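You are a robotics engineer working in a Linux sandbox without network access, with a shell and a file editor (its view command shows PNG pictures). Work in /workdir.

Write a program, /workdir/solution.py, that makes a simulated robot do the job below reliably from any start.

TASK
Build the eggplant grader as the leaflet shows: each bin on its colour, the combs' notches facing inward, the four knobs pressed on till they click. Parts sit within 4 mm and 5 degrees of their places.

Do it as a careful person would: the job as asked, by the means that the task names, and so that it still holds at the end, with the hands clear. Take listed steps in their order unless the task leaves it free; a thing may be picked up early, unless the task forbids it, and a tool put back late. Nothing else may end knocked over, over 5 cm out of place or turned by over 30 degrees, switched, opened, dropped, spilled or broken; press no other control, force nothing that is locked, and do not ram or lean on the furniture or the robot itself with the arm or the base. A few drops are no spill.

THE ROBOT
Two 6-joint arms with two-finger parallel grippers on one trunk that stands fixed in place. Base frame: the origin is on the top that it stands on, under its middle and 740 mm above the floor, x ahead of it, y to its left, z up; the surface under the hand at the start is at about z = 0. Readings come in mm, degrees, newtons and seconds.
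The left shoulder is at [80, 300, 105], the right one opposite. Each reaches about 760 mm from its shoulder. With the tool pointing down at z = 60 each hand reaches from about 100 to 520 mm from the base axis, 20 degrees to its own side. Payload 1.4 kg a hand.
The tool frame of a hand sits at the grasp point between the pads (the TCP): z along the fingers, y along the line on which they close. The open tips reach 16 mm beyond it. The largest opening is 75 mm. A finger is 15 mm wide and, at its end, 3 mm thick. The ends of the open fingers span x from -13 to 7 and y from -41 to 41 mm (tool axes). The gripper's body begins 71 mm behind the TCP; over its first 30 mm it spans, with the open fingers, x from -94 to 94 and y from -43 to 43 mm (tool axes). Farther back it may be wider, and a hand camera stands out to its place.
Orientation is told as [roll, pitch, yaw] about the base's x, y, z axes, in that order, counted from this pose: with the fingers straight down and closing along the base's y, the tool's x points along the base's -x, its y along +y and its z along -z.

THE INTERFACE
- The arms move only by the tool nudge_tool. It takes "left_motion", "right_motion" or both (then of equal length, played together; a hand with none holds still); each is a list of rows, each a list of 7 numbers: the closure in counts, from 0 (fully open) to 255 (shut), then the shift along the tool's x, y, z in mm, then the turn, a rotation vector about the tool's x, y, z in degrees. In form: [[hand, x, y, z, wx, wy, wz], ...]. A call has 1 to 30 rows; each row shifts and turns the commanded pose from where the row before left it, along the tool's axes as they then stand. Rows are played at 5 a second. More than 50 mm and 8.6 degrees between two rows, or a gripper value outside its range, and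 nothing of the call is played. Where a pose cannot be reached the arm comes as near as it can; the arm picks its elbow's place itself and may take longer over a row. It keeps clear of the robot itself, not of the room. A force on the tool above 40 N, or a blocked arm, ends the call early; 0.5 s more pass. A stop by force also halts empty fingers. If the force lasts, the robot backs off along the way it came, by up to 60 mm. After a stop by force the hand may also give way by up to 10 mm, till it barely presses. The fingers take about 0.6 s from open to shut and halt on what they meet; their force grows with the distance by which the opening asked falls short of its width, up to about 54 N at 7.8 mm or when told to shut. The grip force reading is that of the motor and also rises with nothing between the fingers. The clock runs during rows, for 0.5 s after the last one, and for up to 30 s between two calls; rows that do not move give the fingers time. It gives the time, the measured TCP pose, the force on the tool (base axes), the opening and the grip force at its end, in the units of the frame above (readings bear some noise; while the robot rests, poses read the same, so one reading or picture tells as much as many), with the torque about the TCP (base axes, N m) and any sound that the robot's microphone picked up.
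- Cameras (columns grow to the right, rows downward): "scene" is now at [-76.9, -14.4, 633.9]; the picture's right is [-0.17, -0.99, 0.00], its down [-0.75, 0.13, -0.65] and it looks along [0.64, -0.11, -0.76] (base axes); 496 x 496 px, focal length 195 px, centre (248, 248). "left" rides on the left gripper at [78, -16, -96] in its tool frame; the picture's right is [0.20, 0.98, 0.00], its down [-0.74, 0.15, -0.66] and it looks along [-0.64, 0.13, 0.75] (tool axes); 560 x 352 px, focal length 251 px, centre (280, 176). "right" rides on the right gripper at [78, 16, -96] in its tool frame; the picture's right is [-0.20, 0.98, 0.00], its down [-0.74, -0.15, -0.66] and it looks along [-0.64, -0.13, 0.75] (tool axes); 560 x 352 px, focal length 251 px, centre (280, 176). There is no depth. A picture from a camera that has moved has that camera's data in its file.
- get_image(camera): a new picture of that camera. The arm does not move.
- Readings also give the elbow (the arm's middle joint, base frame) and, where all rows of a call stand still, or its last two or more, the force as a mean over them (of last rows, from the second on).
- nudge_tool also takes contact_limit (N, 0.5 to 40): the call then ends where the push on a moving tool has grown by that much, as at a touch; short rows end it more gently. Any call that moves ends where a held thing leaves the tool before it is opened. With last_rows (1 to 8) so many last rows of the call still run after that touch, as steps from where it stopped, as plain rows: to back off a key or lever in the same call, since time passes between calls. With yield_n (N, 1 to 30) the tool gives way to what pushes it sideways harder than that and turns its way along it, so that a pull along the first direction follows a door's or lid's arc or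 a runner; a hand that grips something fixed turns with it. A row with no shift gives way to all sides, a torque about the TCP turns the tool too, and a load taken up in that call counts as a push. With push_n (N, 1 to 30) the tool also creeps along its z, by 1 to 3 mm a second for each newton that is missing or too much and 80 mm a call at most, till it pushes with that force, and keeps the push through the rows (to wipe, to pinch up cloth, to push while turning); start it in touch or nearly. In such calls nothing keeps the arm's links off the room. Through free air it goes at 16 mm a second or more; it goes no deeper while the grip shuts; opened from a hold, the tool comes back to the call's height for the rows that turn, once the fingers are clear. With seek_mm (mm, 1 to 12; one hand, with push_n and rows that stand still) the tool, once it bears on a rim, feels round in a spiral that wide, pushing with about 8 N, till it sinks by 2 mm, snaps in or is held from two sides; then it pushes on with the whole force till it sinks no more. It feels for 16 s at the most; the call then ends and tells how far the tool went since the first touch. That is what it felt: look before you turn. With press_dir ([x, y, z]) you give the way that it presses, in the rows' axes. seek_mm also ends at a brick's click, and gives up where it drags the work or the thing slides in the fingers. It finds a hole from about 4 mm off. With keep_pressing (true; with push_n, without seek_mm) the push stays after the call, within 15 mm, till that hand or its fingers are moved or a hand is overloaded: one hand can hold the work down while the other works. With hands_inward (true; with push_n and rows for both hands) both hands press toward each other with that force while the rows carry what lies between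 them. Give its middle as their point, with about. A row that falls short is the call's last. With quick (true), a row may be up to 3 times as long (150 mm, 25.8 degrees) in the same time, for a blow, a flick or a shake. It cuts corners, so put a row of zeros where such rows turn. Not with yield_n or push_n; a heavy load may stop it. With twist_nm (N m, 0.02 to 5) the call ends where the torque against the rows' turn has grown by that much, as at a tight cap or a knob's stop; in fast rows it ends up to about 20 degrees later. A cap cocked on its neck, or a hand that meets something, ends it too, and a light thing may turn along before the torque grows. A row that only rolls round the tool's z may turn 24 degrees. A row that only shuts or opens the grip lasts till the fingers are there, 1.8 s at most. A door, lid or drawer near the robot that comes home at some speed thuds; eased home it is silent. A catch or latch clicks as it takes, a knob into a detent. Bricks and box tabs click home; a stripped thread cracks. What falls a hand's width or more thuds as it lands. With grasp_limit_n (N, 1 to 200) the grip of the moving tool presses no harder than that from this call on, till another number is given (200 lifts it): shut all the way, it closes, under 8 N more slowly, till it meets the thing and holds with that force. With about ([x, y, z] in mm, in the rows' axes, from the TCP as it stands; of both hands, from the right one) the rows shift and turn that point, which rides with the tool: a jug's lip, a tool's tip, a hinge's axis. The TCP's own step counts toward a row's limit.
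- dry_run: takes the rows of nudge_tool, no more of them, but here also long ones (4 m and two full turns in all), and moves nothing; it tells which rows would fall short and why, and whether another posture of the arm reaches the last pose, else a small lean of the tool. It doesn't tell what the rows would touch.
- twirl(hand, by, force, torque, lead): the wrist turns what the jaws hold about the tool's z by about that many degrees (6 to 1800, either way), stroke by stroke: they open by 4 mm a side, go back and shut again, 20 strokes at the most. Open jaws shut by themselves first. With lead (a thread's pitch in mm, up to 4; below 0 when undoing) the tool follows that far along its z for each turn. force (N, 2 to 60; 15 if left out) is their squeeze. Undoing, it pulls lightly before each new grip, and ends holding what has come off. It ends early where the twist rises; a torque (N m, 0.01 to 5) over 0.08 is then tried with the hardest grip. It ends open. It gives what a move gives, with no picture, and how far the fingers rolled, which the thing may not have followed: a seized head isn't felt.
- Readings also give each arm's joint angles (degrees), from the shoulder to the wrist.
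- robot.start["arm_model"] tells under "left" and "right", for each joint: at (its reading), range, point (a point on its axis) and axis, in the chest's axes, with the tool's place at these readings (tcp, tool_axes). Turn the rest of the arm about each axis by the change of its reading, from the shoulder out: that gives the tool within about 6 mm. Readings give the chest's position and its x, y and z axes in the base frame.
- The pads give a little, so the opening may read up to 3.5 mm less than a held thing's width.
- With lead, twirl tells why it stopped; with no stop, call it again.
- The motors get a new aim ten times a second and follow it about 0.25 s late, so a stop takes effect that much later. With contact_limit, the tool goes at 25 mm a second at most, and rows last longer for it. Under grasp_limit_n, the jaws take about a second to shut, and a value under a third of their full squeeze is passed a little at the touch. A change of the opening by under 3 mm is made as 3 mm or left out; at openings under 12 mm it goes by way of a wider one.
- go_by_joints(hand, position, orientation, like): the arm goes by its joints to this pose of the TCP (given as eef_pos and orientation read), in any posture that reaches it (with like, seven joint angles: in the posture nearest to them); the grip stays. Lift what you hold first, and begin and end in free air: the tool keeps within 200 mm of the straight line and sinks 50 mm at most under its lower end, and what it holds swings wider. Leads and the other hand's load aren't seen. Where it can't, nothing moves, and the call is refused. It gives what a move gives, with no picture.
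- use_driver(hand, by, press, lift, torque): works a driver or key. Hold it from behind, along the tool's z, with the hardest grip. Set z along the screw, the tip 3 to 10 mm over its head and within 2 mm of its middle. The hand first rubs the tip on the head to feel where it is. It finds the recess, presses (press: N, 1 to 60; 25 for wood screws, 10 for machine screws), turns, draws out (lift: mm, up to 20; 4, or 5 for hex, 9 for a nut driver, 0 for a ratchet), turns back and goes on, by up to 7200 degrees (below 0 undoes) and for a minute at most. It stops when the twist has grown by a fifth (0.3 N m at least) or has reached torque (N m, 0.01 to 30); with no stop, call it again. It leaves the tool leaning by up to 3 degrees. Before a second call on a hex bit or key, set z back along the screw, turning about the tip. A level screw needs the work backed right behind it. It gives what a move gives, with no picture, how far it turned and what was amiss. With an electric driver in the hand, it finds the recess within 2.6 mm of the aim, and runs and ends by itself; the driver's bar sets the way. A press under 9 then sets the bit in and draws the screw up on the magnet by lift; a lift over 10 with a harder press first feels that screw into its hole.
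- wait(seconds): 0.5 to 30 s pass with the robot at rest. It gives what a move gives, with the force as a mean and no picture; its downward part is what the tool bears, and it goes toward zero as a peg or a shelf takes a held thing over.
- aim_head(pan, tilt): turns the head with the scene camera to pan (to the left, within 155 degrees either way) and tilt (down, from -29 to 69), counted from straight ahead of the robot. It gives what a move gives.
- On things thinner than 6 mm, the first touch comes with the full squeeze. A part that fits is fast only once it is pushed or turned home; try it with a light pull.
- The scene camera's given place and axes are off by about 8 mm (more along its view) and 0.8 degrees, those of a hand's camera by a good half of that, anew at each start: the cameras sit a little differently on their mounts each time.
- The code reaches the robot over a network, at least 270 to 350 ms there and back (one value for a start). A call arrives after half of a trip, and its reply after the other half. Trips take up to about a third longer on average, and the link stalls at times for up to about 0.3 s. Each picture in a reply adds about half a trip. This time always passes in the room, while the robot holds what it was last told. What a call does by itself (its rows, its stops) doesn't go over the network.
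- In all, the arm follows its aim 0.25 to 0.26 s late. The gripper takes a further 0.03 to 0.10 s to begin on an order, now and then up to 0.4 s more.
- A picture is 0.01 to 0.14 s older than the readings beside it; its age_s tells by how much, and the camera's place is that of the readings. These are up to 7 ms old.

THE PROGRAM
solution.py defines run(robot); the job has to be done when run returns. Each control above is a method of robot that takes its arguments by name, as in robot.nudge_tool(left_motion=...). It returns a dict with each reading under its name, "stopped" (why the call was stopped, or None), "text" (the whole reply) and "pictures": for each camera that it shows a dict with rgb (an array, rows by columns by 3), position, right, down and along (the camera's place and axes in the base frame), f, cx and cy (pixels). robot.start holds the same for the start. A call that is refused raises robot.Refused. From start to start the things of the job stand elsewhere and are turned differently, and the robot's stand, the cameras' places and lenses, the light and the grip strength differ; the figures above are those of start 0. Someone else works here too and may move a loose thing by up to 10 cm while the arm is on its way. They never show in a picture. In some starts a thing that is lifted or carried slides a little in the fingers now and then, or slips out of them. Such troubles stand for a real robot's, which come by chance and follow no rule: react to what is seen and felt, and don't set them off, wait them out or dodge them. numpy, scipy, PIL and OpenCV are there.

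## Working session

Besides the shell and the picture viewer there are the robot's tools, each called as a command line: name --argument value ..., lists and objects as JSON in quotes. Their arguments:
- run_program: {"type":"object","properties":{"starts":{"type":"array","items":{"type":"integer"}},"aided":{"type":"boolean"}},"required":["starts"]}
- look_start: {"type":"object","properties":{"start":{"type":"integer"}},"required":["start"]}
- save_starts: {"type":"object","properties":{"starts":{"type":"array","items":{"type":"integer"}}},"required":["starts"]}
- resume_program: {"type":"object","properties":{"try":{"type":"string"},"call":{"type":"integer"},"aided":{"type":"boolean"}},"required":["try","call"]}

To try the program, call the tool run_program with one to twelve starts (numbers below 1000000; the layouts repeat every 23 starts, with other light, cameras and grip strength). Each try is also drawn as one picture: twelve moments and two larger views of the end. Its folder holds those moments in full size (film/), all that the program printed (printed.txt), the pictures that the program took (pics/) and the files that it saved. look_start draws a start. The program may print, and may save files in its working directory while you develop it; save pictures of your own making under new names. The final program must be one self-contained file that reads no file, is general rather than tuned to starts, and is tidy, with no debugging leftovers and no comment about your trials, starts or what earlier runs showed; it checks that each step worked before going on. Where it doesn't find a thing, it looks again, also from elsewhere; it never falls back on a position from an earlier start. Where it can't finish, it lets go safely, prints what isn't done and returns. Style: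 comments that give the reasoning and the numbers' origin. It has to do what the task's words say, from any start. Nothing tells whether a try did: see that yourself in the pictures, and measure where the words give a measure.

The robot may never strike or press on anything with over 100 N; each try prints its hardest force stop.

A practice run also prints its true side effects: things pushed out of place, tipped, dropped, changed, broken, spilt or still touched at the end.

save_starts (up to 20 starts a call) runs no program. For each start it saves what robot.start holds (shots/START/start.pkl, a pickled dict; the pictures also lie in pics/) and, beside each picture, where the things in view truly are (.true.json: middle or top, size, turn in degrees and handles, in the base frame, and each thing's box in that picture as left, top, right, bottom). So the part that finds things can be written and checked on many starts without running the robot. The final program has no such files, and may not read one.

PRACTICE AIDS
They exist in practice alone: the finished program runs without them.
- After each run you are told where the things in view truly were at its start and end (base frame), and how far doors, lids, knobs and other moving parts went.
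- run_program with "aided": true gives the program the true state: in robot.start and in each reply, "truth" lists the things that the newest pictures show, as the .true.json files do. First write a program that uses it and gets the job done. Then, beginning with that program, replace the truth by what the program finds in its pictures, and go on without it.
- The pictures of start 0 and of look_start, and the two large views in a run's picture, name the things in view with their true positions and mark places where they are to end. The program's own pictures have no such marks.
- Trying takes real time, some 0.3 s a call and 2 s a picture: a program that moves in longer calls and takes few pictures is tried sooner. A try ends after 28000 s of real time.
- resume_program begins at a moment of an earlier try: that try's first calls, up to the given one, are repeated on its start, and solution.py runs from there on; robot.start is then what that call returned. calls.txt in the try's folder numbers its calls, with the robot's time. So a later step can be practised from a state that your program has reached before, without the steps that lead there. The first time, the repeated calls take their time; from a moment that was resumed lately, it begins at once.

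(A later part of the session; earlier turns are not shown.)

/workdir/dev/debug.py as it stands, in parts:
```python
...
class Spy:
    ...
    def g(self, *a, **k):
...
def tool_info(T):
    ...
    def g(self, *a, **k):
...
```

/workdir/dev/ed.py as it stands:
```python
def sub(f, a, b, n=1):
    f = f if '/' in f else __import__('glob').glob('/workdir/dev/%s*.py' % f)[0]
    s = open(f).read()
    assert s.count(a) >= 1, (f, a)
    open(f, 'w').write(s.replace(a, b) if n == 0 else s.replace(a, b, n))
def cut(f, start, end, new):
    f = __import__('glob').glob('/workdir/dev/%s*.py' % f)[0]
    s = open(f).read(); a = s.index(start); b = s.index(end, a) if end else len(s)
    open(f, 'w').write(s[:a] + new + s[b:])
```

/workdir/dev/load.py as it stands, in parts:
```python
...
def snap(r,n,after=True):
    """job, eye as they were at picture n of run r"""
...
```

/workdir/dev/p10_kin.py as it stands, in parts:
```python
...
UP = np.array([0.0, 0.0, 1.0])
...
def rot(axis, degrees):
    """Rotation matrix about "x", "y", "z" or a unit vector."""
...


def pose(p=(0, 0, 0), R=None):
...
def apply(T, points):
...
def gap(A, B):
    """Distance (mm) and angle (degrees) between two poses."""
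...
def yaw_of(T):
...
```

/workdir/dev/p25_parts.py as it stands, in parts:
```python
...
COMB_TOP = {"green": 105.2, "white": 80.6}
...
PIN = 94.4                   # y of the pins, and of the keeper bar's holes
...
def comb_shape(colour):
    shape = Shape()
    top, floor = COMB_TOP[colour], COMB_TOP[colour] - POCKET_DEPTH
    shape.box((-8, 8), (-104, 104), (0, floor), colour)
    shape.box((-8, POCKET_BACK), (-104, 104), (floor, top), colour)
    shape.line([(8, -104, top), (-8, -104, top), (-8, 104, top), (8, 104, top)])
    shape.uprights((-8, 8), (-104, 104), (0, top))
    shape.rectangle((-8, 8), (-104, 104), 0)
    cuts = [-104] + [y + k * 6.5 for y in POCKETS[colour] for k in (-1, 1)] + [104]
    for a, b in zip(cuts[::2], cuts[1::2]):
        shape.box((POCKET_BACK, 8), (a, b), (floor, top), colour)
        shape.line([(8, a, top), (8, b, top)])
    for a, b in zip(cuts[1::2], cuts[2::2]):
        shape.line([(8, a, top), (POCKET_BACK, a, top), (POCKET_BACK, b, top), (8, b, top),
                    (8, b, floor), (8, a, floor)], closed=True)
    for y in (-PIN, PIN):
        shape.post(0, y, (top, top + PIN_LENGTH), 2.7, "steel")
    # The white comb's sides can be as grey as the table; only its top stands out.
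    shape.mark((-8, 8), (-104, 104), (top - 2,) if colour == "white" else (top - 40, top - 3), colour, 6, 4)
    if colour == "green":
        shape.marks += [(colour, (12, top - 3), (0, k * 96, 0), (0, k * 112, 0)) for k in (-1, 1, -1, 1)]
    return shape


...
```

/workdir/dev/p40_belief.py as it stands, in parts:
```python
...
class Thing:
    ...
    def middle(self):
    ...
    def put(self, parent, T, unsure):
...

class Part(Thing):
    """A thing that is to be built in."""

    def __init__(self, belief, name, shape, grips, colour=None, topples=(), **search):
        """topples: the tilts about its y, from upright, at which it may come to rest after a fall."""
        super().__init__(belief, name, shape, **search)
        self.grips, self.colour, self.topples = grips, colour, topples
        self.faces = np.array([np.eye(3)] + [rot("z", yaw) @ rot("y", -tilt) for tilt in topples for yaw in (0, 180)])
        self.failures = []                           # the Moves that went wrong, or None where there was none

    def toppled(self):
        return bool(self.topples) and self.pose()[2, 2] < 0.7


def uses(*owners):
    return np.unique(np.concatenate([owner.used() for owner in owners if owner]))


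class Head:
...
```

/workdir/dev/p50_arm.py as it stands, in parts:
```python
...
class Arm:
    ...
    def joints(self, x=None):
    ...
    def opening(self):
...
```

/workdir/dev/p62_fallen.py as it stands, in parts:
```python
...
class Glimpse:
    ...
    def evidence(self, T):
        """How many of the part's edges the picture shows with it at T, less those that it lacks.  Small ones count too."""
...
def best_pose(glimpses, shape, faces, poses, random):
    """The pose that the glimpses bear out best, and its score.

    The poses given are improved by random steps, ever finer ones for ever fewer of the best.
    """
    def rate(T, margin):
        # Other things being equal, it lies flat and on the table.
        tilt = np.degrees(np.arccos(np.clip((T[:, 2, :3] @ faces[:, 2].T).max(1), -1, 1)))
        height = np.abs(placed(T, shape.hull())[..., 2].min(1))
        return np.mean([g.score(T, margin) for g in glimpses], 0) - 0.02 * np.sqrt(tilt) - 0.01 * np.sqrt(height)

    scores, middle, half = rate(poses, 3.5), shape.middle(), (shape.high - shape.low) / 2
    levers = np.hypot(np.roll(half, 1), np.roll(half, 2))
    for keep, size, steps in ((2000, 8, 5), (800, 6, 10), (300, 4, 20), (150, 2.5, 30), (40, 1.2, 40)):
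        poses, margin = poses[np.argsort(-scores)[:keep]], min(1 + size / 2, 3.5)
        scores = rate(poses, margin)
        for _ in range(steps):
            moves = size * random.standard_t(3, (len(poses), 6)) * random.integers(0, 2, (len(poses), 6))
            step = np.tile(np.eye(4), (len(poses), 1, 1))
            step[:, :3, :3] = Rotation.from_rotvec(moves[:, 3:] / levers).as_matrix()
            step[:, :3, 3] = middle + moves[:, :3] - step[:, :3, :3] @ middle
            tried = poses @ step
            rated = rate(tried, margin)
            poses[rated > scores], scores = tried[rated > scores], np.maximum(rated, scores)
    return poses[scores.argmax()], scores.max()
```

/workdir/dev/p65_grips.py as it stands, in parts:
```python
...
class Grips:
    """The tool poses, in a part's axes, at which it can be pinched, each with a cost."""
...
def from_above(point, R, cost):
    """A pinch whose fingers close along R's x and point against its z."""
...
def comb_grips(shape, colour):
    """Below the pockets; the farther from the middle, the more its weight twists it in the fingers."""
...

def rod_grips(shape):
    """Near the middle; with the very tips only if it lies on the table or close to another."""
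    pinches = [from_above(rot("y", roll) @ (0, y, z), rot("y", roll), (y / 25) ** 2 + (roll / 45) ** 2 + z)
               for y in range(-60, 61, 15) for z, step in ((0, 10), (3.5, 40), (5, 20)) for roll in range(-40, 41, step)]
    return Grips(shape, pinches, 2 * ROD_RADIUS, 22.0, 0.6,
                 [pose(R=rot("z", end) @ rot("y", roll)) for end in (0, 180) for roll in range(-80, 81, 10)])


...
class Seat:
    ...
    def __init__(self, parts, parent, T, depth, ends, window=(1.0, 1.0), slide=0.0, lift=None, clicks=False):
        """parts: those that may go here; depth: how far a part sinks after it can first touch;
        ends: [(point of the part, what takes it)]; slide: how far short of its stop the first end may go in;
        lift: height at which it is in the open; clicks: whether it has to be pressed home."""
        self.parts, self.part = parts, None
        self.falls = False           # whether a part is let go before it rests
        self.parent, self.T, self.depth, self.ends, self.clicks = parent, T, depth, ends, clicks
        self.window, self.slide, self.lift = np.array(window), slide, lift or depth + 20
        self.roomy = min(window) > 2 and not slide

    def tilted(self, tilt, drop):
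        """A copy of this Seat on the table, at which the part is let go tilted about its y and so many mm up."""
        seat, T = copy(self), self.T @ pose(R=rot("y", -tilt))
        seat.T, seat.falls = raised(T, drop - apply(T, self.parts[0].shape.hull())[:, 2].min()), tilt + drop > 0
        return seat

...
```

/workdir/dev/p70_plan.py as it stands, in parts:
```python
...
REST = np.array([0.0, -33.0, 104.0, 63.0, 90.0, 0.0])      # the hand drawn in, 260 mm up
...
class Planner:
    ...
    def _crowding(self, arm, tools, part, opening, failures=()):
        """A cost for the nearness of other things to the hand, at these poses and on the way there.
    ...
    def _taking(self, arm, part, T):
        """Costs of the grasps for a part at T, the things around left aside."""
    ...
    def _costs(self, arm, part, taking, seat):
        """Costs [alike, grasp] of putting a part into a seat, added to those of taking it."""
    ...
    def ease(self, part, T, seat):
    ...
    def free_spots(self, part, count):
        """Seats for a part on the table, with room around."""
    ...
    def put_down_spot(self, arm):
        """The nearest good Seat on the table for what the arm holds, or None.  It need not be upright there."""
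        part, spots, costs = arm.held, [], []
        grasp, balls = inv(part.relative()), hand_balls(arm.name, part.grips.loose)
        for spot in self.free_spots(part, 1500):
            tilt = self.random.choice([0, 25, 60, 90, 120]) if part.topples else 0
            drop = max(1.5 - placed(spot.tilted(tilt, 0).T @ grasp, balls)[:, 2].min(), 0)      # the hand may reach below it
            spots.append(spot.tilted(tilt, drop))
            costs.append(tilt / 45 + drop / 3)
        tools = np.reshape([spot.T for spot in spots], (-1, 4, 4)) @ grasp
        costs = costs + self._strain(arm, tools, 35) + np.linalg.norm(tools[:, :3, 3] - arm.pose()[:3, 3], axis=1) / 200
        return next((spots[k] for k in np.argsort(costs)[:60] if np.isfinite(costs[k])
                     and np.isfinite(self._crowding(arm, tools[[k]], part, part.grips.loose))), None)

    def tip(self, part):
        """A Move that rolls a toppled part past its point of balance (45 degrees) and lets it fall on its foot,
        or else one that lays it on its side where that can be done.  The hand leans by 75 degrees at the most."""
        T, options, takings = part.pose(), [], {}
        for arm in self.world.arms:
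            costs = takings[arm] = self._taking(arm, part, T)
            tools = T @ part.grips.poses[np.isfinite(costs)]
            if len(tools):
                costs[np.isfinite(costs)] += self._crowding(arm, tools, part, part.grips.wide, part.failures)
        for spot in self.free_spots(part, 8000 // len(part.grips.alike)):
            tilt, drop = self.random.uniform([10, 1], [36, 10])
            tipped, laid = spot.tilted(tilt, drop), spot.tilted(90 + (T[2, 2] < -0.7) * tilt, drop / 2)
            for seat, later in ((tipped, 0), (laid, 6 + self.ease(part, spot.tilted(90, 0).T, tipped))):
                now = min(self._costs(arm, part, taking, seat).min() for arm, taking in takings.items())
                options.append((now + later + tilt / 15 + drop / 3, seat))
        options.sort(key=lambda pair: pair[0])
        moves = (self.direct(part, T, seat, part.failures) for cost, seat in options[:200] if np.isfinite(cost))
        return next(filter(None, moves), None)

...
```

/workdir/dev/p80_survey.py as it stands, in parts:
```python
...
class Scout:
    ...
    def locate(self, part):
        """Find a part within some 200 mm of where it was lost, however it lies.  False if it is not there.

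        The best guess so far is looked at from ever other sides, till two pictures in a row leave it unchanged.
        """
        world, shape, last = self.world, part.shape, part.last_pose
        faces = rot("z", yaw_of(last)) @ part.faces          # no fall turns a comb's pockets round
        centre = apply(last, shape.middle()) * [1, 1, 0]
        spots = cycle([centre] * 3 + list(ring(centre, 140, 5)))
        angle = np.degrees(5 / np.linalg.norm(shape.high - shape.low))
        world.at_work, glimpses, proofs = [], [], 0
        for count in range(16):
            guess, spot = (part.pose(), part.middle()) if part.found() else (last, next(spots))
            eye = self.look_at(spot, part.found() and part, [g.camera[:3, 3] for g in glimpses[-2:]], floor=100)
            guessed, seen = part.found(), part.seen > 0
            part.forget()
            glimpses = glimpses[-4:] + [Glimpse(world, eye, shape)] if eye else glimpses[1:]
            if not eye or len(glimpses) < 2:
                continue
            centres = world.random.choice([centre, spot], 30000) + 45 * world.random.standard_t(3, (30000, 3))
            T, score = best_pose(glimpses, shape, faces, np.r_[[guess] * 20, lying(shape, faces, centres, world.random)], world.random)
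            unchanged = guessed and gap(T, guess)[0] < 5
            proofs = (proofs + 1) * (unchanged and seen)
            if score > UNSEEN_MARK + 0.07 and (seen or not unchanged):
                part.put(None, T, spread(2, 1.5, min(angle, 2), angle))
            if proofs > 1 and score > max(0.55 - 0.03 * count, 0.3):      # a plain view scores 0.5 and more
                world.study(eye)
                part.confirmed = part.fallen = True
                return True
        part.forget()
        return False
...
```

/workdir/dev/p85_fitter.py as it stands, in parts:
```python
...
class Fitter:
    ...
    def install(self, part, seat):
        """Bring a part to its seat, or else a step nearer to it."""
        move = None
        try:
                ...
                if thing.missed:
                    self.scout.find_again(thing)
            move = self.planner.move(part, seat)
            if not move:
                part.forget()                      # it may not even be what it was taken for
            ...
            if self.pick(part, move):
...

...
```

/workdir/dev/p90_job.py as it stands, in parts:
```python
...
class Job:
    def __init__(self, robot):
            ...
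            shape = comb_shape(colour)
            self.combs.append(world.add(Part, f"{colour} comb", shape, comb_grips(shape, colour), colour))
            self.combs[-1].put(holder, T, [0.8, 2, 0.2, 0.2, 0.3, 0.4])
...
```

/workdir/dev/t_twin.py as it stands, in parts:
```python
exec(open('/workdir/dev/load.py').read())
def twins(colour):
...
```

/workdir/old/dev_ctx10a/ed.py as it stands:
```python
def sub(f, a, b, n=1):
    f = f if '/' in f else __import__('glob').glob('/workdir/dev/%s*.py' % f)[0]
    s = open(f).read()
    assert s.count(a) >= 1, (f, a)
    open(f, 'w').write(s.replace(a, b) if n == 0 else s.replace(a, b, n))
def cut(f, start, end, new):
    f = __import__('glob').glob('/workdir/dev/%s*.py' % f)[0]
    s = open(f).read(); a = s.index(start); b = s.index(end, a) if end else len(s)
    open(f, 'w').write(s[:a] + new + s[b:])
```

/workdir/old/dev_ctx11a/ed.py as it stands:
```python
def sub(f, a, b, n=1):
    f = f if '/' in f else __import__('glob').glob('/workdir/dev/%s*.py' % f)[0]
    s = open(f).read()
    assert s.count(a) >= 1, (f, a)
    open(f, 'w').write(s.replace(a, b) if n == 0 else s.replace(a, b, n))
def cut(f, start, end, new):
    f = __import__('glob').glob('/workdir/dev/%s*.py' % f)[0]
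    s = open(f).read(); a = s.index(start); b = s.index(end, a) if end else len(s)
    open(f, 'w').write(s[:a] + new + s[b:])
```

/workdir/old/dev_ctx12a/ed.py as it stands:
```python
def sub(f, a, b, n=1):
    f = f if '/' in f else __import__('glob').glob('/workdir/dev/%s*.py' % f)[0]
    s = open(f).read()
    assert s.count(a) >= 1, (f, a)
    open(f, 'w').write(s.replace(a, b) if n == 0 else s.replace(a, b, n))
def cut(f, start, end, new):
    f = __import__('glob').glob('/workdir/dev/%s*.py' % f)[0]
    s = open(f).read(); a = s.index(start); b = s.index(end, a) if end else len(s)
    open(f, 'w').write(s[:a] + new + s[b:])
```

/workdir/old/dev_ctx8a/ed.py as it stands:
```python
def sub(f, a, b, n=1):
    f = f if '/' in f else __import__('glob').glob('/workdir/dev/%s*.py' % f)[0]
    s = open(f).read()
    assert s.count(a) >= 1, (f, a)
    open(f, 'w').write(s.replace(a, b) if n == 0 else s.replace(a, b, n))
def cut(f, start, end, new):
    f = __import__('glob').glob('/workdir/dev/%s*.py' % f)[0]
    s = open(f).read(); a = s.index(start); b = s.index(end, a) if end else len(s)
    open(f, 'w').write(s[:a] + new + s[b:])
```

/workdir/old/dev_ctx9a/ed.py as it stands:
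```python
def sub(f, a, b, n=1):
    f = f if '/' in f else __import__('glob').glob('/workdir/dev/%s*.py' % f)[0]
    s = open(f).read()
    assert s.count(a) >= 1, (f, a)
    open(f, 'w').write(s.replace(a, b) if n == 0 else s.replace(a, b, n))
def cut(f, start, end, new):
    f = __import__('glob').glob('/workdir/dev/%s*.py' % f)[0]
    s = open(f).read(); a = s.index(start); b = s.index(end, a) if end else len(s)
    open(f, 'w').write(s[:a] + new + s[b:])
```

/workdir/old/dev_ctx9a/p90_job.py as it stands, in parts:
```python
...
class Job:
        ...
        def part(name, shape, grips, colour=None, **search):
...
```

```bash
cd /workdir && cp -r dev old/dev_ctx13a && export OMP_NUM_THREADS=1 && time python3 dev/t_twin.py 31_82 31_85 31_88 2>&1 | tail -4; cat dev/debug.py
```

```text
green 26 [-3.1 -1.3 -0.2  1.   3.3 11.2]
white 39 [-0.4  0.   0.1  2.   3.8  5.1]


# ===== development only =====
import pickle, time, os, traceback
np.set_printoptions(precision=1, suppress=True, linewidth=200)
exec(open('/workdir/dev/draw.py').read())
DBG = dict(n=0, calls=0, t0=time.time(), pics=0)
def log(*a):
    print('[%d p%d %.0fs]' % (DBG['calls'], DBG['n'], time.time() - DBG['t0']), *a, file=DBG.setdefault('f', open('log.txt', 'a')), flush=True)
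def state(w):
    own = w.things + w.arms
    return dict(x=w.belief.x.copy(), P=w.belief.P.copy(),
                things=[(own.index(t.parent) if t.parent else None, t.anchor, t.confirmed, t.missed) for t in w.things], viewpoints=[list(t.viewpoints) for t in w.things], at_work=[own.index(t) for t in w.at_work],
                arms=[dict({k: np.copy(getattr(a, k)) for k in ('read', 'moments', 'lead', 'lag', 'command', 'given_mount')}, lift=a.lift, lifting=a.lifting, held_width=a.held_width, width=a.width, closure=a.closure,
                           command_known=a.command_known, held=own.index(a.held) if a.held else None) for a in w.arms], head=w.head.picture.camera)
def set_state(w, s):
    own = w.things + w.arms
    w.belief.x, w.belief.P = s['x'].copy(), s['P'].copy()
    for t, (p, a, c, m) in zip(w.things, s['things']):
        t.parent, t.anchor, t.confirmed, t.missed = (None if p is None else own[p]), a, c, m
    for t, v in zip(w.things, s.get('viewpoints', [[]] * 99)): t.viewpoints = list(v)
    w.at_work = [own[i] for i in s.get('at_work', [])]
    for a, d in zip(w.arms, s['arms']):
        for k, v in d.items(): setattr(a, k, v)
        a.held = None if d['held'] is None else own[d['held']]
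    w.head.picture.camera = s['head']
def begin(robot, resume=None):
    '''resume: (run folder name, calls)'''
    spy = Spy(robot)
    if resume:
        d = '/workdir/runs/' + resume[0]
        spy.start = pickle.load(open(d + '/start.pkl' if os.path.exists(d + '/start.pkl') else '/workdir/shots/%s/start.pkl' % d.split('start')[1], 'rb'))
    pickle.dump({k: v for k, v in spy.start.items()}, open('start.pkl', 'wb'))
    job = Job(spy)
    if resume:
        f = d + ('/after_%03d.pkl' % resume[1] if len(resume) == 2 else '/snap/%03d_after.pkl' % resume[2])
        set_state(job.world, pickle.load(open(f, 'rb'))); DBG['calls'] = resume[1]
    pickle.dump(state(job.world), open('first.pkl', 'wb')); DBG['world'] = job.world
    return job
def checkpoint(w):
    pickle.dump(state(w), open('after_%03d.pkl' % DBG['calls'], 'wb'))
class Spy:
    def __init__(s, r): s.r = r; s.start = r.start; s.Refused = r.Refused
    def __getattr__(s, name):
        def call(**k):
            DBG['calls'] += 1
            if DBG['calls'] > globals().get('CAP', 1500): raise RuntimeError('call cap')
            r = getattr(s.r, name)(**k); DBG['last'] = r
            if r.get('stopped') or 'out of reach' in r['text'] or 'heard' in r['text']: log('CALL', name, r.get('stopped'), ' | '.join(l for l in r['text'].split('\n') if not l.startswith(('left_', 'right_', 'chest', 'head', 't:', 'left j', 'right j')))[:400])
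            return r
        return call
def wrap_method(cls, name, after=None, before=None):
    f = getattr(cls, name)
    def g(self, *a, **k):
        if before: before(self, *a, **k)
        r = f(self, *a, **k)
        if after: after(self, r, *a, **k)
        return r
    setattr(cls, name, g)
def _snap(w, r, eye):
    DBG['n'] += 1
    os.makedirs('snap', exist_ok=True)
    d = DBG['last']['pictures'][eye.name]
    pickle.dump(dict(state=state(w), eye=eye.name, pic=d, calls=DBG['calls'], truth=DBG['last'].get('truth')), open('snap/%03d.pkl' % DBG['n'], 'wb'))
def _after(w, eye):
    pickle.dump(state(w), open('snap/%03d_after.pkl' % DBG['n'], 'wb'))
def short(t): return t.name.replace(' ', '')[:7]
TRUE_NAME = {'bin': 'size bin', 'comb': ('tall comb', 'short comb'), 'rod': 'grading rod', 'bar': 'keeper bar', 'knob': 'push knob'}
def versus(w, part, truth):
    '''true middle in the base's axes, estimate minus truth'''
    if isinstance(truth, dict): truth = truth.get('things')
    for t in truth or []:
        if t['name'] == 'grader base': DBG['base'] = t
    if not truth or 'base' not in DBG or not part.found(): return ''
    B = flat(*DBG['base']['centre'][:2], DBG['base']['yaw']); mine = inv(w.things[1].pose()) @ part.pose()
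    mid = apply(mine, (part.shape.low + part.shape.high) / 2)
    c = [(np.linalg.norm(apply(inv(B), t['centre']) - mid), i) for i, t in enumerate(truth) if t['name'] in TRUE_NAME[part.name.split()[-1]]]
    if not c or min(c)[0] > 40: return ''
    t = truth[min(c)[1]]; true = apply(inv(B), t['centre'])
    zs = apply(mine, part.shape.hull())[:, 2]
    return 'TRUE %s z%s tilt %s | est-true %s z %.1f %.1f' % (true, t['foot_top_z'], t['tilt'], mid - true, zs.min(), zs.max())
def _study(w, r, eye):
    for a in w.arms:
        if a.held: DBG['part'] = a.held
    v = versus(w, DBG['part'], DBG['last'].get('truth')) if 'part' in DBG else ''
    if v: log('        ', v)
    _after(w, eye); log('  look', eye.name, ' '.join(short(t) for t in w.things if t.seen), 'MISSED ' + ' '.join(short(t) for t in w.things if t.missed) if any(t.missed for t in w.things) else '')
def _find(w, r, eye, t, *a, **k):
    _after(w, eye)
    if r: log('  found', t.name, eye.name, '%.2f' % r, t.pose()[:3, 3], '%.0f' % yaw_of(t.pose()))
if not globals().get('OFFLINE'):
    wrap_method(World, 'snap', _snap)
    wrap_method(World, 'study', _study)
    wrap_method(World, 'find', _find)
    wrap_method(World, 'sight_fingers', lambda w, r, arm: (_after(w, arm), log('  fingers', arm.name, r, w.belief.x[arm.mount])))
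    wrap_method(World, 'align', lambda w, r, eye, t: (_after(w, eye), log('  align', eye.name, '%.2f' % r, w.belief.x[eye.offset], t.pose()[:3, 3])))
    _bp = best_pose
    def best_pose(gl, shape, *a):
        T, score = _bp(gl, shape, *a)
        log('  guess %.2f' % score, np.array([100 * g.score(T[None], 1.6)[0] for g in gl]).astype(int), apply(T, shape.middle()), 'yaw %.0f' % yaw_of(T), 'up', 10 * T[2, :3])
        return T, score
    def _located(s, r, part):
        _after(s.world, None); log(' LOCATED' if r else ' NOT LOCATED', part.name, versus(s.world, part, DBG['last'].get('truth')))
    wrap_method(Scout, 'locate', _located, before=lambda s, part: log(' locate', part.name, part.last_pose[:3, 3]))
    wrap_method(World, 'verify', lambda w, r, eye, t: r and (_after(w, eye), log('  confirmed', t.name, t.pose()[:3, 3], '%.0f' % yaw_of(t.pose()))))
    wrap_method(Planner, 'route', lambda p, r, arm, goal, *a, **k: log('  route', arm.name, None if r is None else len(r), fk(arm.name, goal)[:3, 3]))
    wrap_method(Mishap, '__init__', lambda e, r, *a: log('MISHAP', *a))
def tool_info(T):
    return 'lean %.0f' % np.degrees(np.arccos(-T[2, 2]))
def _go(a, r, T, **k):
    d = difference(a.pose(), T)
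    log('    go', a.name, r, 'err', d, 'F', a.force, 'w %.1f' % a.width)
def _ends_in(s, r, T):
    log('   ENDS IN', r, s.miss(T).ravel())
if not globals().get('OFFLINE'):
    wrap_method(Fitter, 'install', before=lambda f, part, seat: log('INSTALL', part.name, part.pose()[:3, 3], '->', seat.pose()[:3, 3]))
    wrap_method(Planner, 'move', lambda p, r, part, seat, *a: log(' move', None if not r else '%s cost %.1f %s %s grasp %s %s' % (r.arm.name, r.cost, 'direct' if r.seat is seat else 'via %s' % r.seat.T[:2, 3], tool_info(part.pose() @ r.grasp), apply(r.grasp, PINCH * UP), tool_info(r.seat.pose() @ r.alike @ r.grasp))))
    wrap_method(Arm, 'go', _go)
    wrap_method(Seat, 'ends_in', _ends_in)
    wrap_method(Fitter, '_sink', lambda f, r, part, arm, seat, end, miss: r and log('   HELD BACK', end, seat.miss(part.pose()).ravel()))
    wrap_method(Fitter, '_post_watcher', lambda f, r, part, arm, seat, unlike=(): len(unlike) and log('   REPOST', r))
    wrap_method(Fitter, '_hover', lambda f, r, part, arm, seat, end, miss, eye: log('   hover', end, 'aim', miss[end], 'is', seat.miss(part.pose()).ravel()))
    wrap_method(Fitter, '_take_hold', before=lambda f, arm, part, move: log('  held width %.1f' % arm.width, untwist(inv(arm.pose()) @ part.pose() @ move.grasp)))
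    wrap_method(World, 'verdict', lambda w, r, eye, part, seat: r and log(' verdict' if r > 0 else ' AGAINST', eye.name, part.name, versus(w, part, DBG['last'].get('truth'))))
    wrap_method(Fitter, 'inspect', lambda f, r, seats, *a: log(' SITS', [bool(s.part) for s in seats]))
    wrap_method(Fitter, 'install', lambda f, r, part, seat: pickle.dump(state(f.world), open('after_%03d.pkl' % DBG['calls'], 'wb')))
# ----- event recorder: everything that changes the belief, so that runs can be replayed offline
EVENTS = []
def _ref(w, v):
    own = w.things + w.arms + [w.head, w]
    for i, o in enumerate(own):
        if v is o: return ('@', i)
    if isinstance(v, Move): return ('@move', _ref(w, v.arm), v.grasp, v.alike)
    if isinstance(v, list) and v and isinstance(v[0], Thing): return ('@list', [_ref(w, t) for t in v])
    if isinstance(v, dict): return {k: x for k, x in v.items() if k not in ('pictures', 'truth', 'text')}
    if isinstance(v, Fitter): return ('@fitter',)
    if isinstance(v, Seat): return None
    return v
def _deref(job, v):
    w = job.world
    if isinstance(v, tuple) and v and isinstance(v[0], str):
        if v[0] == '@': return (w.things + w.arms + [w.head, w])[v[1]]
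        if v[0] == '@move': return Move(0, _deref(job, v[1]), v[2], v[3], None)
        if v[0] == '@list': return [_deref(job, t) for t in v[1]]
        if v[0] == '@fitter': return job.fitter
    return v
def record(cls, name):
    f = getattr(cls, name)
    def g(self, *a, **k):
        w = DBG.get('world')
        if w and not DBG.get('depth'):
            EVENTS.append(dict(name=name, args=[_ref(w, v) for v in (self,) + a], kw={n: _ref(w, v) for n, v in k.items()}, calls=DBG['calls'], n=DBG['n'],
                               held=[_ref(w, x.held) for x in w.arms], at_work=[_ref(w, t) for t in w.at_work],
                               found=[t.anchor is not None for t in w.things], confirmed=[t.confirmed for t in w.things]))
        DBG['depth'] = DBG.get('depth', 0) + 1
        try: return f(self, *a, **k)
        finally: DBG['depth'] -= 1
    setattr(cls, name, g)
if not globals().get('OFFLINE'):
    for c, names in ((World, 'note snap study find verify verdict align sight_fingers'), (Fitter, '_take_hold'), (Thing, 'put attach loosen rests_at forget')):
        for name in names.split(): record(c, name)
def save_events():
    pickle.dump(EVENTS, open('events.pkl', 'wb'))

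def shifted(T, d): return pose(T[:3, 3] + d, T[:3, :3])
def tool_pose(p, yaw=0.0, lean=0.0, roll=0.0): return pose(p, rot("z", yaw) @ rot("y", -lean) @ rot("x", roll) @ DOWN)
real	0m15.887s
user	0m14.853s
sys	0m0.760s
```

```bash
cd /workdir && cat dev/p50_arm.py
```

```text
# ---------------------------------------------------------------------------
# An arm: where its tool truly is, and how to get it somewhere
# ---------------------------------------------------------------------------

# The true joint angles differ from the read ones (degrees; from pictures of a known board) by
JOINT_OFFSET = [2.0, 2.0, 2.0, 3.0, 2.5, 3.0]        # a fixed amount,
SAG = np.array([0, 0.06, 0.16, 0.15, 0.4, 0.4])      # this much for each N m of weight,
DRIFT = np.array([0.15, 0.15, 0.2, 0.25, 0.2, 0.25])  # a rest that changes with the posture,
PLAY = np.array([0.12, 0.03, 0.03, 0.04, 0.06, 0.08])  # and backlash, anew after each move.
LINK_MASSES = (1.4, 1.0, 0.5, 0.9)                   # kg: upper arm, forearm, wrist, hand
FRICTION_LAG = [0.2, 0.35, 0.35, 0.4, 0.3, 0.3]      # degrees that a joint trails its command
MOST_LEAD = np.array([0.5, 0.6, 0.7, 1.0, 0.8, 1.0])  # degrees that may be learnt on top of that
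STIFFNESS = np.radians([80, 80, 80, 10, 10, 10])     # N m a degree, from pressing on the table
PUSH_STEP = 2.5                                      # N a row: the joints keep pace with each other
SLIP = np.array([1, 0.1, 1, 0.2, 1, 0.2])            # a held thing slides along the pads (tool axes)
PIVOT = np.array([0.2, 0.05, 0.2, 0.2, 1.5, 0.2])    # but a light touch only turns it between them


class Mishap(Exception):
    """A step did not go as planned."""


def weight_moments(hand, q):
    """Moment of the arm's own weight about each joint (N m)."""
    T, points, axes = chain(hand, q)
    centres = [points[1:3].mean(0), points[2:4].mean(0), points[3], apply(T, (-44, 0, -110))]
    moments = np.zeros(6)
    for centre, mass, last in zip(centres, LINK_MASSES, (1, 2, 3, 5)):
        about = np.cross(centre - points, -9.81e-3 * mass * UP)
        moments[:last + 1] += (about * axes).sum(1)[:last + 1]
    return moments


class Arm:
    """Joint angles are the true ones unless they are called read."""

    def __init__(self, robot, belief, hand, on_reply):
        self.robot, self.belief, self.name, self.on_reply = robot, belief, hand, on_reply
        self.picture = Picture(robot.start["pictures"][hand])
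        self.command = read_pose(robot.start, hand)
        self.command_known = False
        self.given_mount = inv(self.command) @ self.picture.camera
        self.read = read_joints(robot.start, hand)
        self.closure = 0
        self.held, self.held_width = None, 0.0
        self.offset = belief.add(JOINT_OFFSET)
        self.sag = belief.add(0.6 * SAG + 0.03)
        self.foot = belief.add([4, 4, 5, 0.8, 0.8, 0])
        self.drift = belief.add(DRIFT)
        self.play = belief.add(PLAY)
        self.tool = belief.add([0.7, 0.7, 1.5, 0.15, 0.15, 0.15])
        self.mount = belief.add([3, 3, 6, 0.5, 0.5, 0.5])        # as the interface tells
        self.lead = np.zeros(6)                                  # what the command needs on top
        self.lag = np.array(FRICTION_LAG)
        self.lift = self.lifting = 0.0                           # upward force of the fingers: wanted, commanded
        self.note(robot.start)

    # --- where it is

    def note(self, reading):
        self._note_pose(read_pose(reading, self.name), read_joints(reading, self.name))
        self.width = reading[self.name + "_width"]
        self.force = np.array(reading[self.name + "_wrist_force"], float)

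    def note_picture(self, picture):
        self.picture = picture
        self._note_pose(picture.camera @ inv(self.given_mount), self.read)

    def _note_pose(self, T, otherwise):
        read = ik(self.name, T)                                  # finer than the angles' own reading
        if np.isnan(read).any():
            read = otherwise
        moved = np.abs(read - self.read).max()
        if moved > 0.2:
            self.belief.fade(self.drift, np.exp(-(moved / 40) ** 1.5), DRIFT)
            self.belief.fade(self.play, np.exp(-moved), PLAY)
            if self.held:
                self.held.loosen(SLIP * min(0.08 + 0.02 * moved, 0.6))
        self.read, self.moments = read, weight_moments(self.name, read)

    def error(self, x, moments):
        return x[self.offset] + x[self.drift] + x[self.play] + (SAG + x[self.sag]) * moments

    def joints(self, x=None):
        return self.read + self.error(self.belief.x if x is None else x, self.moments)

    def flange(self, x=None):
        return twist((self.belief.x if x is None else x)[self.tool])

    def root(self, x=None):
        axis = pose(ARM_AXIS[self.name])
        return axis @ twist((self.belief.x if x is None else x)[self.foot]) @ inv(axis)

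    def pose(self, x=None):
        return self.root(x) @ fk(self.name, self.joints(x)) @ self.flange(x)

    def chain(self, q):
        """As chain(), with all that is known about this arm."""
        root, (T, points, axes) = self.root(), chain(self.name, q)
        return root @ T @ self.flange(), apply(root, points), axes @ root[:3, :3].T

    def lens(self, x=None):
        """The camera in the tool's axes."""
        return self.given_mount @ twist((self.belief.x if x is None else x)[self.mount])

    def camera(self, x=None):
        return self.pose(x) @ self.lens(x)

    def used(self):
        return np.r_[self.offset, self.sag, self.foot, self.drift, self.play, self.tool, self.mount]

    def shake(self, share=1.0):
        self.belief.loosen(self.drift, share * DRIFT)

    def solve(self, T):
        return ik(self.name, inv(self.root()) @ T @ inv(self.flange()))

    def gripping(self):
        return self.width > self.held_width / 2

    def opening(self):
        return round(4 * float(self.width)) / 4

    @contextmanager
    def imagined_at(self, q):
        """For as long as this lasts, believe that the joints are at q."""
        read, self.read = self.read, self.read + q - self.joints()
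        try:
            yield
        finally:
            self.read = read

    def balls(self):
        """Balls that cover the arm as it stands, in the base frame: links first, fingers last."""
        hand = hand_balls(self.name, self.opening())
        return np.r_[link_balls(*self.chain(self.joints())[1:]),
                     np.c_[apply(self.pose(), hand[:, :3]), hand[:, 3]]]

    # --- moving

    def _send(self, rows, **options):
        """Play rows; false if they were cut short, when the command is where the tool stopped."""
        for first in range(0, len(rows), 30):
            reply = self.robot.nudge_tool(**{self.name + "_motion": rows[first:first + 30]}, **options)
            self.on_reply(reply)
            cut_short = reply["stopped"] or "out of reach" in reply["text"]
            if cut_short:
                self.command, self.command_known = read_pose(reply, self.name), False
            if self.held and not self.gripping():
                raise Mishap(f"the {self.held.name} slipped out")
            if cut_short:
                return False
        return True

    def _row(self, step=np.eye(4)):
        return [self.closure] + untwist(step).tolist()

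    def _giving(self, q):
        """Degrees by which the joints give under the force of the fingers."""
        T, points, axes = chain(self.name, q)
        return (np.cross(apply(T, PINCH * UP) - points, self.lifting * UP) * axes).sum(1) / 1000 / STIFFNESS

    def _follow(self, path, **options):
        """Lead the joints along a path, ahead of it by what friction and load hold them back."""
        rows, before = [], self.joints()
        for q in path:
            read = q - self.error(self.belief.x, weight_moments(self.name, q))
            way = np.tanh((q - before) / 0.1)
            before = np.clip(before, q - 0.5, q + 0.5)
            self.lifting += np.clip(self.lift - self.lifting, -PUSH_STEP, PUSH_STEP)
            start, self.command = self.command, fk(self.name, read + self.lead + self.lag * way + self._giving(q))
            shift, angle = gap(start, self.command)
            count = int(max(shift / 45, angle / 8)) + 1          # a row may have 50 mm and 8.6 degrees
            poses = [blend(start, self.command, k / count) for k in range(count + 1)]
            rows += [self._row(inv(a) @ b) for a, b in zip(poses, poses[1:])]
        return self._send(rows + [self._row()] * 2, **options), read - self.read, way

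    def _learn(self, short, way):
        """Free joints need under a degree.  If they seem to need more, the command is not what it is taken for:
        steps add up their rounding, and the robot cuts small ones short near its body without a word."""
        self.command_known &= np.abs(short).max() < 1.5 and (np.abs(self.lead + 0.45 * short) < MOST_LEAD).all()
        short = np.clip(short, -1, 1)
        self.lead = np.clip(self.lead + 0.45 * short, -MOST_LEAD, MOST_LEAD)
        self.lag = np.clip(self.lag + 0.1 * short * way, 0.1, 0.5)

    def _fix_command(self):
        """Rows are steps from the command, so it has to be known; go_by_joints sets it outright."""
        T = fk(self.name, self.read + self._giving(self.read))
        angles = Rotation.from_matrix(T[:3, :3] @ DOWN).as_euler("xyz", degrees=True)
        with suppress(self.robot.Refused):
            self.on_reply(self.robot.go_by_joints(hand=self.name, position=T[:3, 3].tolist(), orientation=angles.tolist()))
            self.command, self.command_known, self.lead = T, True, np.zeros(6)

    def run_through(self, corners):
        """Go along straight lines in joint space, through free air.  False if it does not get there."""
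        if not self.command_known:
            self._fix_command()
        path, start = [], self.joints()
        for end in corners:
            # Gently off and gently to rest, so that the arm doesn't cut corners or shake its load
            count = int(np.ceil(1.4 * max(sweep(self.name, start, end) / 36, np.abs(end - start).max() / 7)))
            shares = 0.5 - 0.5 * np.cos(np.pi * np.arange(1, count + 2) / (count + 1))
            path += [start + s * (end - start) for s in shares]
            start = end
        done, short, way = self._follow(path)
        if done:
            self._learn(short, way)
        return done and np.abs(short).max() < 2

    def go(self, T, step=10.0, free=True, **options):
        """Take the tool straight to T, by step mm a row.  Unless free, it may be held back."""
        start = self.pose()
        shift, angle = gap(start, T)
        count = int(max(shift / step, angle * 4 / step, abs(self.lift - self.lifting) / PUSH_STEP)) + 1
        path = self.solve(np.array([blend(start, T, k / count) for k in range(1, count + 1)]))
        if joint_room(path).min() < -3:
            return False
        done, short, way = self._follow(path, **options)
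        if done and free:
            self._learn(short, way)
        return done

    def settle(self, T, within, tries=4):
        """Go to T, and again while friction leaves the tool farther off than within.  Gives how far (mm)."""
        for _ in range(tries):
            done = self.go(T)
            shift, angle = gap(self.pose(), T)
            if not done or max(shift, 1.5 * angle) < within:
                break
        return shift

    def open_to(self, opening):
        closure = int(round(255 * (1 - opening / FULL_OPENING)))
        if closure != self.closure:
            self.closure = closure
            self._send([self._row()] * 3)


def sweep(hand, a, b):
    """About how far the tool, or what it holds, goes between two sets of joint angles (mm)."""
    T = fk(hand, np.linspace(a, b, 6))
    return sum(shift + 1.5 * angle for shift, angle in map(gap, T, T[1:]))
```

```bash
cd /workdir && export OMP_NUM_THREADS=1 && cat > /tmp/e1.py <<'EOF'
exec(open('/workdir/dev/ed.py').read())
# --- shape
sub('p25', '''    # The white comb's sides can be as grey''', '''    shape.twins = [pose(top / 2 * UP) @ pose(R=rot(axis, 180)) @ pose(-top / 2 * UP) for axis in "xyz"]
    # The white comb's sides can be as grey''')
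# --- Part
cut('p40', 'class Part(Thing):', 'def uses(', '''class Part(Thing):
    """A thing that is to be built in."""

    def __init__(self, belief, name, shape, grips, colour=None, topples=(), flat_grips=None, **search):
        """topples: the tilts about its y, from upright, at which it may come to rest after a fall;
        flat_grips: how it is taken then, if that needs another opening."""
        super().__init__(belief, name, shape, **search)
        self.grips, self.colour, self.topples = grips, colour, topples
        self.grips_by_state = (grips, flat_grips or grips)
        self.faces = np.array([np.eye(3)] + [rot("z", yaw) @ rot("y", -tilt) for tilt in topples for yaw in (0, 180)])
        self.squat = bool(topples) and shape.high[2] < 3 * shape.high[0]      # let go at a tilt, it falls on its foot
        self.failures = []                           # the Moves that went wrong, or None where there was none

    def toppled(self):
        return bool(self.topples) and self.pose()[2, 2] < 0.7


''')
# --- twins
sub('p62', '''    return poses[scores.argmax()], scores.max()
''', '''    return poses[scores.argmax()], scores.max()


def right_way_round(glimpses, shape, T, last):
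    """Of T and the poses with the same outline, the one at which the small features show best.

    Nothing stands on its pins, and a fall seldom turns a thing round: that counts as much as one clear picture.
    """
    twins = [twin for twin in [T] + [T @ turned for turned in shape.twins] if twin is T or twin[2, 2] > -0.5]
    return max(twins, key=lambda twin: sum(g.evidence(twin) for g in glimpses) - gap(twin, last)[1] / 45)
''')
sub('p80', '''        faces = rot("z", yaw_of(last)) @ part.faces          # no fall turns a comb's pockets round
''', '''        faces = rot("z", yaw_of(last)) @ part.faces
''')
sub('p80', '''            unchanged = guessed and gap(T, guess)[0] < 5
''', '''            T = right_way_round(glimpses, shape, T, last) if shape.twins else T
            unchanged = guessed and gap(T, guess)[0] < 5
''')
# --- grips
sub('p65', '''def rod_grips(shape):''', '''def pin_grips(shape, colour):
    """A comb that lies flat is too wide for the fingers every way; only its pins can be taken."""
    pinches = [from_above((k * x, y, COMB_TOP[colour] + z), rot("y", 90 * k) @ rot("z", 90), x / 2 + z / 10)
               for k in (-1, 1) for y in (-PIN, PIN) for x in (0, 1.5, 3) for z in (10, 14)]
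    return Grips(shape, pinches, 5.4, 24.0, COMB_TOP[colour] / 44, [np.eye(4)])


def rod_grips(shape):''')
sub('p65', '''        self.falls = False           # whether a part is let go before it rests''', '''        self.falls = False           # whether a part may come to rest otherwise than it is let go''')
sub('p65', '''[:, 2].min()), tilt + drop > 0''', '''[:, 2].min()), True''')
# --- planner
sub('p70', '''            tilt = self.random.choice([0, 25, 60, 90, 120]) if part.topples else 0''', '''            tilt = self.random.choice([0, *part.topples] + [25, 60, 120] * part.squat)''')
sub('p70', '''            costs.append(tilt / 45 + drop / 3)''', '''            costs.append(abs(tilt) / 45 + drop / 3)''')
sub('p70', '''        """A Move that rolls a toppled part past its point of balance (45 degrees) and lets it fall on its foot,
        or else one that lays it on its side where that can be done.  The hand leans by 75 degrees at the most."""
        T, options, takings = part.pose(), [], {}
''', '''        """A Move that stands a toppled part up, or else one that lays it where that can be done.

        A squat one need only be rolled past its point of balance (45 degrees), which spares the hand a steep lean.
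        """
        T, options, takings = part.pose(), [], {}
        side = -90 if T[2, 0] < -0.7 else 90
''')
sub('p70', '''            tilt, drop = self.random.uniform([10, 1], [36, 10])
            tipped, laid = spot.tilted(tilt, drop), spot.tilted(90 + (T[2, 2] < -0.7) * tilt, drop / 2)
            for seat, later in ((tipped, 0), (laid, 6 + self.ease(part, spot.tilted(90, 0).T, tipped))):''', '''            tilt, drop = part.squat * self.random.uniform([10, 1], [36, 10])
            tipped, laid = spot.tilted(tilt, drop), spot.tilted(side + (T[2, 2] < -0.7) * tilt, drop / 2)
            for seat, later in ((tipped, 0), (laid, 6 + self.ease(part, spot.tilted(side, 0).T, tipped))):''')
sub('p85', '''            move = self.planner.move(part, seat)
''', '''            part.grips = part.grips_by_state[part.toppled()]
            move = self.planner.move(part, seat)
''')
sub('p90', '''shape, comb_grips(shape, colour), colour))''', '''shape, comb_grips(shape, colour), colour,
                                        topples=[90, -90], flat_grips=pin_grips(shape, colour)))''')
EOF
python3 /tmp/e1.py; sed -n 1,60p dev/p20_shapes.py; grep -n "def gap" -A6 dev/p10_kin.py; grep -n "def yaw_of" -A4 dev/p10_kin.py; cat dev/load.py | head -40
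```

```text
# ---------------------------------------------------------------------------
# Shapes: convex solids that hide and collide, and edges to find in pictures
# ---------------------------------------------------------------------------

MAX_PLANES = 12
PAINTS = ("table", "wood", "yellow", "orange", "red", "blue", "green", "white", "black",
          "steel", "brown", "robot")
PAINT = {name: i for i, name in enumerate(PAINTS)}
LOOK_ALIKE = {"steel": "white", "brown": "black", "robot": "black"}
TONE = np.array([PAINT[LOOK_ALIKE.get(name, name)] for name in PAINTS])


def hull_planes(corners):
    """Outward planes (n, d; n.x + d <= 0 inside) of a convex solid."""
    planes = ConvexHull(corners).equations
    same = np.abs(planes[:, None] - planes[None]).max(-1) < 1e-5
    return planes[~np.tril(same, -1).any(1)]


def box_corners(x, y, z):
    return np.array([(a, b, c) for a in x for b in y for c in z], float)


def ring(centre, radius, count=10):
    """Points of a level circle."""
    a = np.arange(count) * 2 * np.pi / count
    return np.asarray(centre, float) + radius * np.c_[np.cos(a), np.sin(a), 0 * a]


BALL_CORNERS = np.concatenate([ring((0, 0, np.sin(a)), np.cos(a)) for a in np.radians([-70, -35, 0, 35, 70])])


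def dotted(points, spacing):
    """Points along a polyline, no farther apart than spacing."""
    points = np.asarray(points, float)
    pieces = [np.linspace(a, b, int(np.linalg.norm(b - a) / spacing) + 1, endpoint=False)
              for a, b in zip(points, points[1:])]
    return np.concatenate(pieces + [points[-1:]])


class Shape:
    """A rigid part in its own axes."""

    def __init__(self):
        self.corners = []
        self.planes = np.zeros((0, MAX_PLANES, 4))
        self.paints = []
        self.low, self.high = np.full(3, np.inf), np.full(3, -np.inf)
        self.edges = []          # (from, to)
        self.rims = []           # tops of thin walls, whose far edge stands out: (from, to, wall outward)
        self.rounds = []         # cylinders, whose outline depends on the view: (from, to, radius)
        self.holes = []          # the middles of their mouths, in the top or the bottom
        self.marks = []          # what to search for: (paint, heights above, point on it, point beside it)

    def solid(self, corners, paint):
        corners = np.asarray(corners, float)
        planes = hull_planes(corners)
        self.corners.append(corners)
82:def gap(A, B):
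83-    """Distance (mm) and angle (degrees) between two poses."""
84-    return np.linalg.norm(A[:3, 3] - B[:3, 3]), np.linalg.norm(rotvec(A[:3, :3].T @ B[:3, :3]))
85-
86-
87-def blend(A, B, s):
88-    """The pose a share s of the straight way from A to B."""
93:def yaw_of(T):
94-    return np.degrees(np.arctan2(T[1, 0], T[0, 0]))
95-
96-
97-def wrap(a, period=360.0):
import glob,pickle,json,sys,time
for f in sorted(glob.glob('/workdir/dev/p[0-9]*.py')): exec(compile(open(f).read(),f,'exec'))
OFFLINE=True;exec(open('/workdir/dev/debug.py').read())
np.set_printoptions(precision=2,suppress=True,linewidth=190)
class Fake:
    class Refused(Exception): pass
    def __init__(s,n): s.start=pickle.load(open(f'/workdir/shots/{n}/start.pkl','rb'))
def truth(n):
    out={}
    for c in ('scene','left','right'):
        for t in json.load(open(f'/workdir/shots/{n}/pics/000_{c}.true.json'))['things']: out[t['name'],tuple(t['centre'])]=t
    return list(out.values())
def run_dir(r): return glob.glob('/workdir/runs/%03d_start%s'%(int(str(r).split('_')[0]),str(r).split('_')[1] if '_' in str(r) else '*'))[0] if not str(r).startswith('/') else r
_J={}
def snap(r,n,after=True):
    """job, eye as they were at picture n of run r"""
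    d=run_dir(r);s=pickle.load(open(d+'/snap/%03d.pkl'%n,'rb'))
    if 'j' not in _J: _J['j']=Job(Fake(0))
    j=_J['j'];w=j.world
    f=d+'/snap/%03d_after.pkl'%n
    st=pickle.load(open(f,'rb')) if after and os.path.exists(f) else s['state']
    eye=w.head if s['eye']=='scene' else w.arms[HANDS.index(s['eye'])];eye.picture=Picture(s['pic']);set_state(w,st)
    return j,eye
```

```bash
cd /workdir && export OMP_NUM_THREADS=1 && cat > /tmp/e2.py <<'EOF'
exec(open('/workdir/dev/ed.py').read())
sub('p20', '''        self.marks = []          # what''', '''        self.twins = []          # turns that leave the outline of its body the same, but not its small features
        self.marks = []          # what''')
EOF
python3 /tmp/e2.py; cat > dev/t_flat.py <<'EOF'
exec(open('/workdir/dev/load.py').read())
import collections
j,eye=snap('31_92',96);w=j.world;pl=j.planner
for a in w.arms: a.read=a.read+REST-a.joints(); a.held=None
rng=np.random.default_rng(1);out=collections.Counter()
print([ (p.name,p.squat,len(p.grips_by_state[1].poses)) for p in [j.bins[0]]+j.combs+[j.rods[0],j.keepers[0],j.knobs[0]]])
for part in j.combs[1:]:
    part.grips=part.grips_by_state[1]
    for spot in pl.free_spots(part,120)[:int(sys.argv[1])]:
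        s=spot.tilted(rng.choice([90,-90]),0);part.put(None,s.T,np.zeros(6));t0=time.time();steps=[]
        for k in range(3):
            m=pl.tip(part)
            if not m: steps.append('NONE');break
            steps.append('%s %.1f %s->%s up%.0f'%(m.arm.name[0],m.cost,tool_info(part.pose()@m.grasp),tool_info(m.seat.pose()@m.grasp),m.seat.T[2,2]))
            part.put(None,m.seat.T,np.zeros(6))
            if not part.toppled(): break
        print(apply(s.T,part.shape.middle())[:2].round(),s.T[:2,2].round(1),steps,'%.0fs'%(time.time()-t0))
EOF
python3 dev/t_flat.py 14
```

```text
[('yellow bin', False, 292), ('green comb', np.False_, 204), ('white comb', np.False_, 208), ('rod', False, 3174), ('keeper bar', np.True_, 752), ('knob', np.True_, 1980)]
[ 485. -400.] [0.1 1. ] ['NONE'] 6s
[ 363. -526.] [ 0.1 -1. ] ['NONE'] 6s
[ 177. -458.] [ 0.7 -0.7] ['NONE'] 6s
[ 210. -130.] [1. 0.] ['NONE'] 6s
[ 396. -432.] [ 0.8 -0.6] ['NONE'] 6s
[ 362. -419.] [0.2 1. ] ['r 5.1 lean 30->lean 60 up1'] 6s
```

```bash
cd /workdir && export OMP_NUM_THREADS=1 && cat > /tmp/t.py <<'EOF'
exec(open('/workdir/dev/load.py').read())
j,eye=snap('31_92',96);w=j.world;pl=j.planner
for a in w.arms: a.read=a.read+REST-a.joints(); a.held=None
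rng=np.random.default_rng(1)
part=j.combs[1];part.grips=g=part.grips_by_state[1]
print(np.unique(np.round(np.degrees(np.arctan2(-g.poses[:,2,2],np.abs(g.poses[:,0,2]))))))
for spot in pl.free_spots(part,120)[:6]:
    s=spot.tilted(rng.choice([90,-90]),0);T=s.T;part.put(None,T,np.zeros(6))
    for arm in w.arms:
        c=pl._taking(arm,part,T);ok=np.isfinite(c)
        if ok.any():
            cr=pl._crowding(arm,T@g.poses[ok],part,g.wide)
            leans=np.round(np.degrees(np.arctan2(-g.poses[ok][:,2,2],np.abs(g.poses[ok][:,0,2]))))
            print(apply(T,part.shape.middle())[:2].round(),arm.name,ok.sum(),np.isfinite(cr).sum(),np.unique(leans[np.isfinite(cr)]))
EOF
python3 /tmp/t.py
```

```text
[-30. -22. -15.  -7.   0.   8.  15.  23.  30.  38.  45.  53.]
[ 485. -400.] right 47 18 [-30. -22. -15.  -7.   0.   8.]
[ 363. -526.] right 30 0 []
[ 177. -458.] right 54 20 [-22. -15.  -7.   0.   8.  15.  23.]
[ 210. -130.] left 24 0 []
[ 210. -130.] right 54 0 []
[ 396. -432.] right 34 17 [-30. -22. -15.  -7.   0.]
[ 362. -419.] right 85 42 [-30. -22. -15.  -7.   0.   8.  15.  23.  30.  38.]
```

```bash
cd /workdir && export OMP_NUM_THREADS=1 && cat > /tmp/e3.py <<'EOF'
exec(open('/workdir/dev/ed.py').read())
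cut('p70', '''        for spot in self.free_spots(part, 8000 //''', '''        options.sort(''', '''        spots = self.free_spots(part, 16000 // len(part.grips.alike))
        for spot, other in zip(spots, spots[1:]):
            tilt, drop = part.squat * self.random.uniform([10, 1], [36, 10])
            tipped, laid = other.tilted(tilt, drop), spot.tilted(side + (T[2, 2] < -0.7) * tilt, drop / 2)
            for seat, later in ((tipped, 0), (laid, 6 + self.ease(part, spot.tilted(side, 0).T, tipped))):
                now = min(self._costs(arm, part, taking, seat).min() for arm, taking in takings.items())
                options.append((now + later + tilt / 15 + drop / 3, seat))
''')
EOF
python3 /tmp/e3.py; python3 dev/t_flat.py 14
```

```text
[('yellow bin', False, 292), ('green comb', np.False_, 204), ('white comb', np.False_, 208), ('rod', False, 3174), ('keeper bar', np.True_, 752), ('knob', np.True_, 1980)]
[ 485. -400.] [0.1 1. ] ['r 1.4 lean 0->lean 0 up0', 'r 2.2 lean 8->lean 8 up0', 'r 2.2 lean 8->lean 8 up0'] 36s
[ 363. -526.] [ 0.1 -1. ] ['NONE'] 10s
[ 177. -458.] [ 0.7 -0.7] ['r 1.4 lean 0->lean 0 up0', 'r 1.4 lean 0->lean 0 up0', 'r 5.5 lean 30->lean 60 up1'] 29s
[ 210. -130.] [1. 0.] ['NONE'] 8s
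[ 396. -432.] [ 0.8 -0.6] ['r 2.7 lean 15->lean 15 up0', 'r 2.7 lean 15->lean 15 up0', 'r 6.4 lean 23->lean 23 up0'] 29s
[ 362. -419.] [0.2 1. ] ['r 5.1 lean 30->lean 60 up1'] 10s
```

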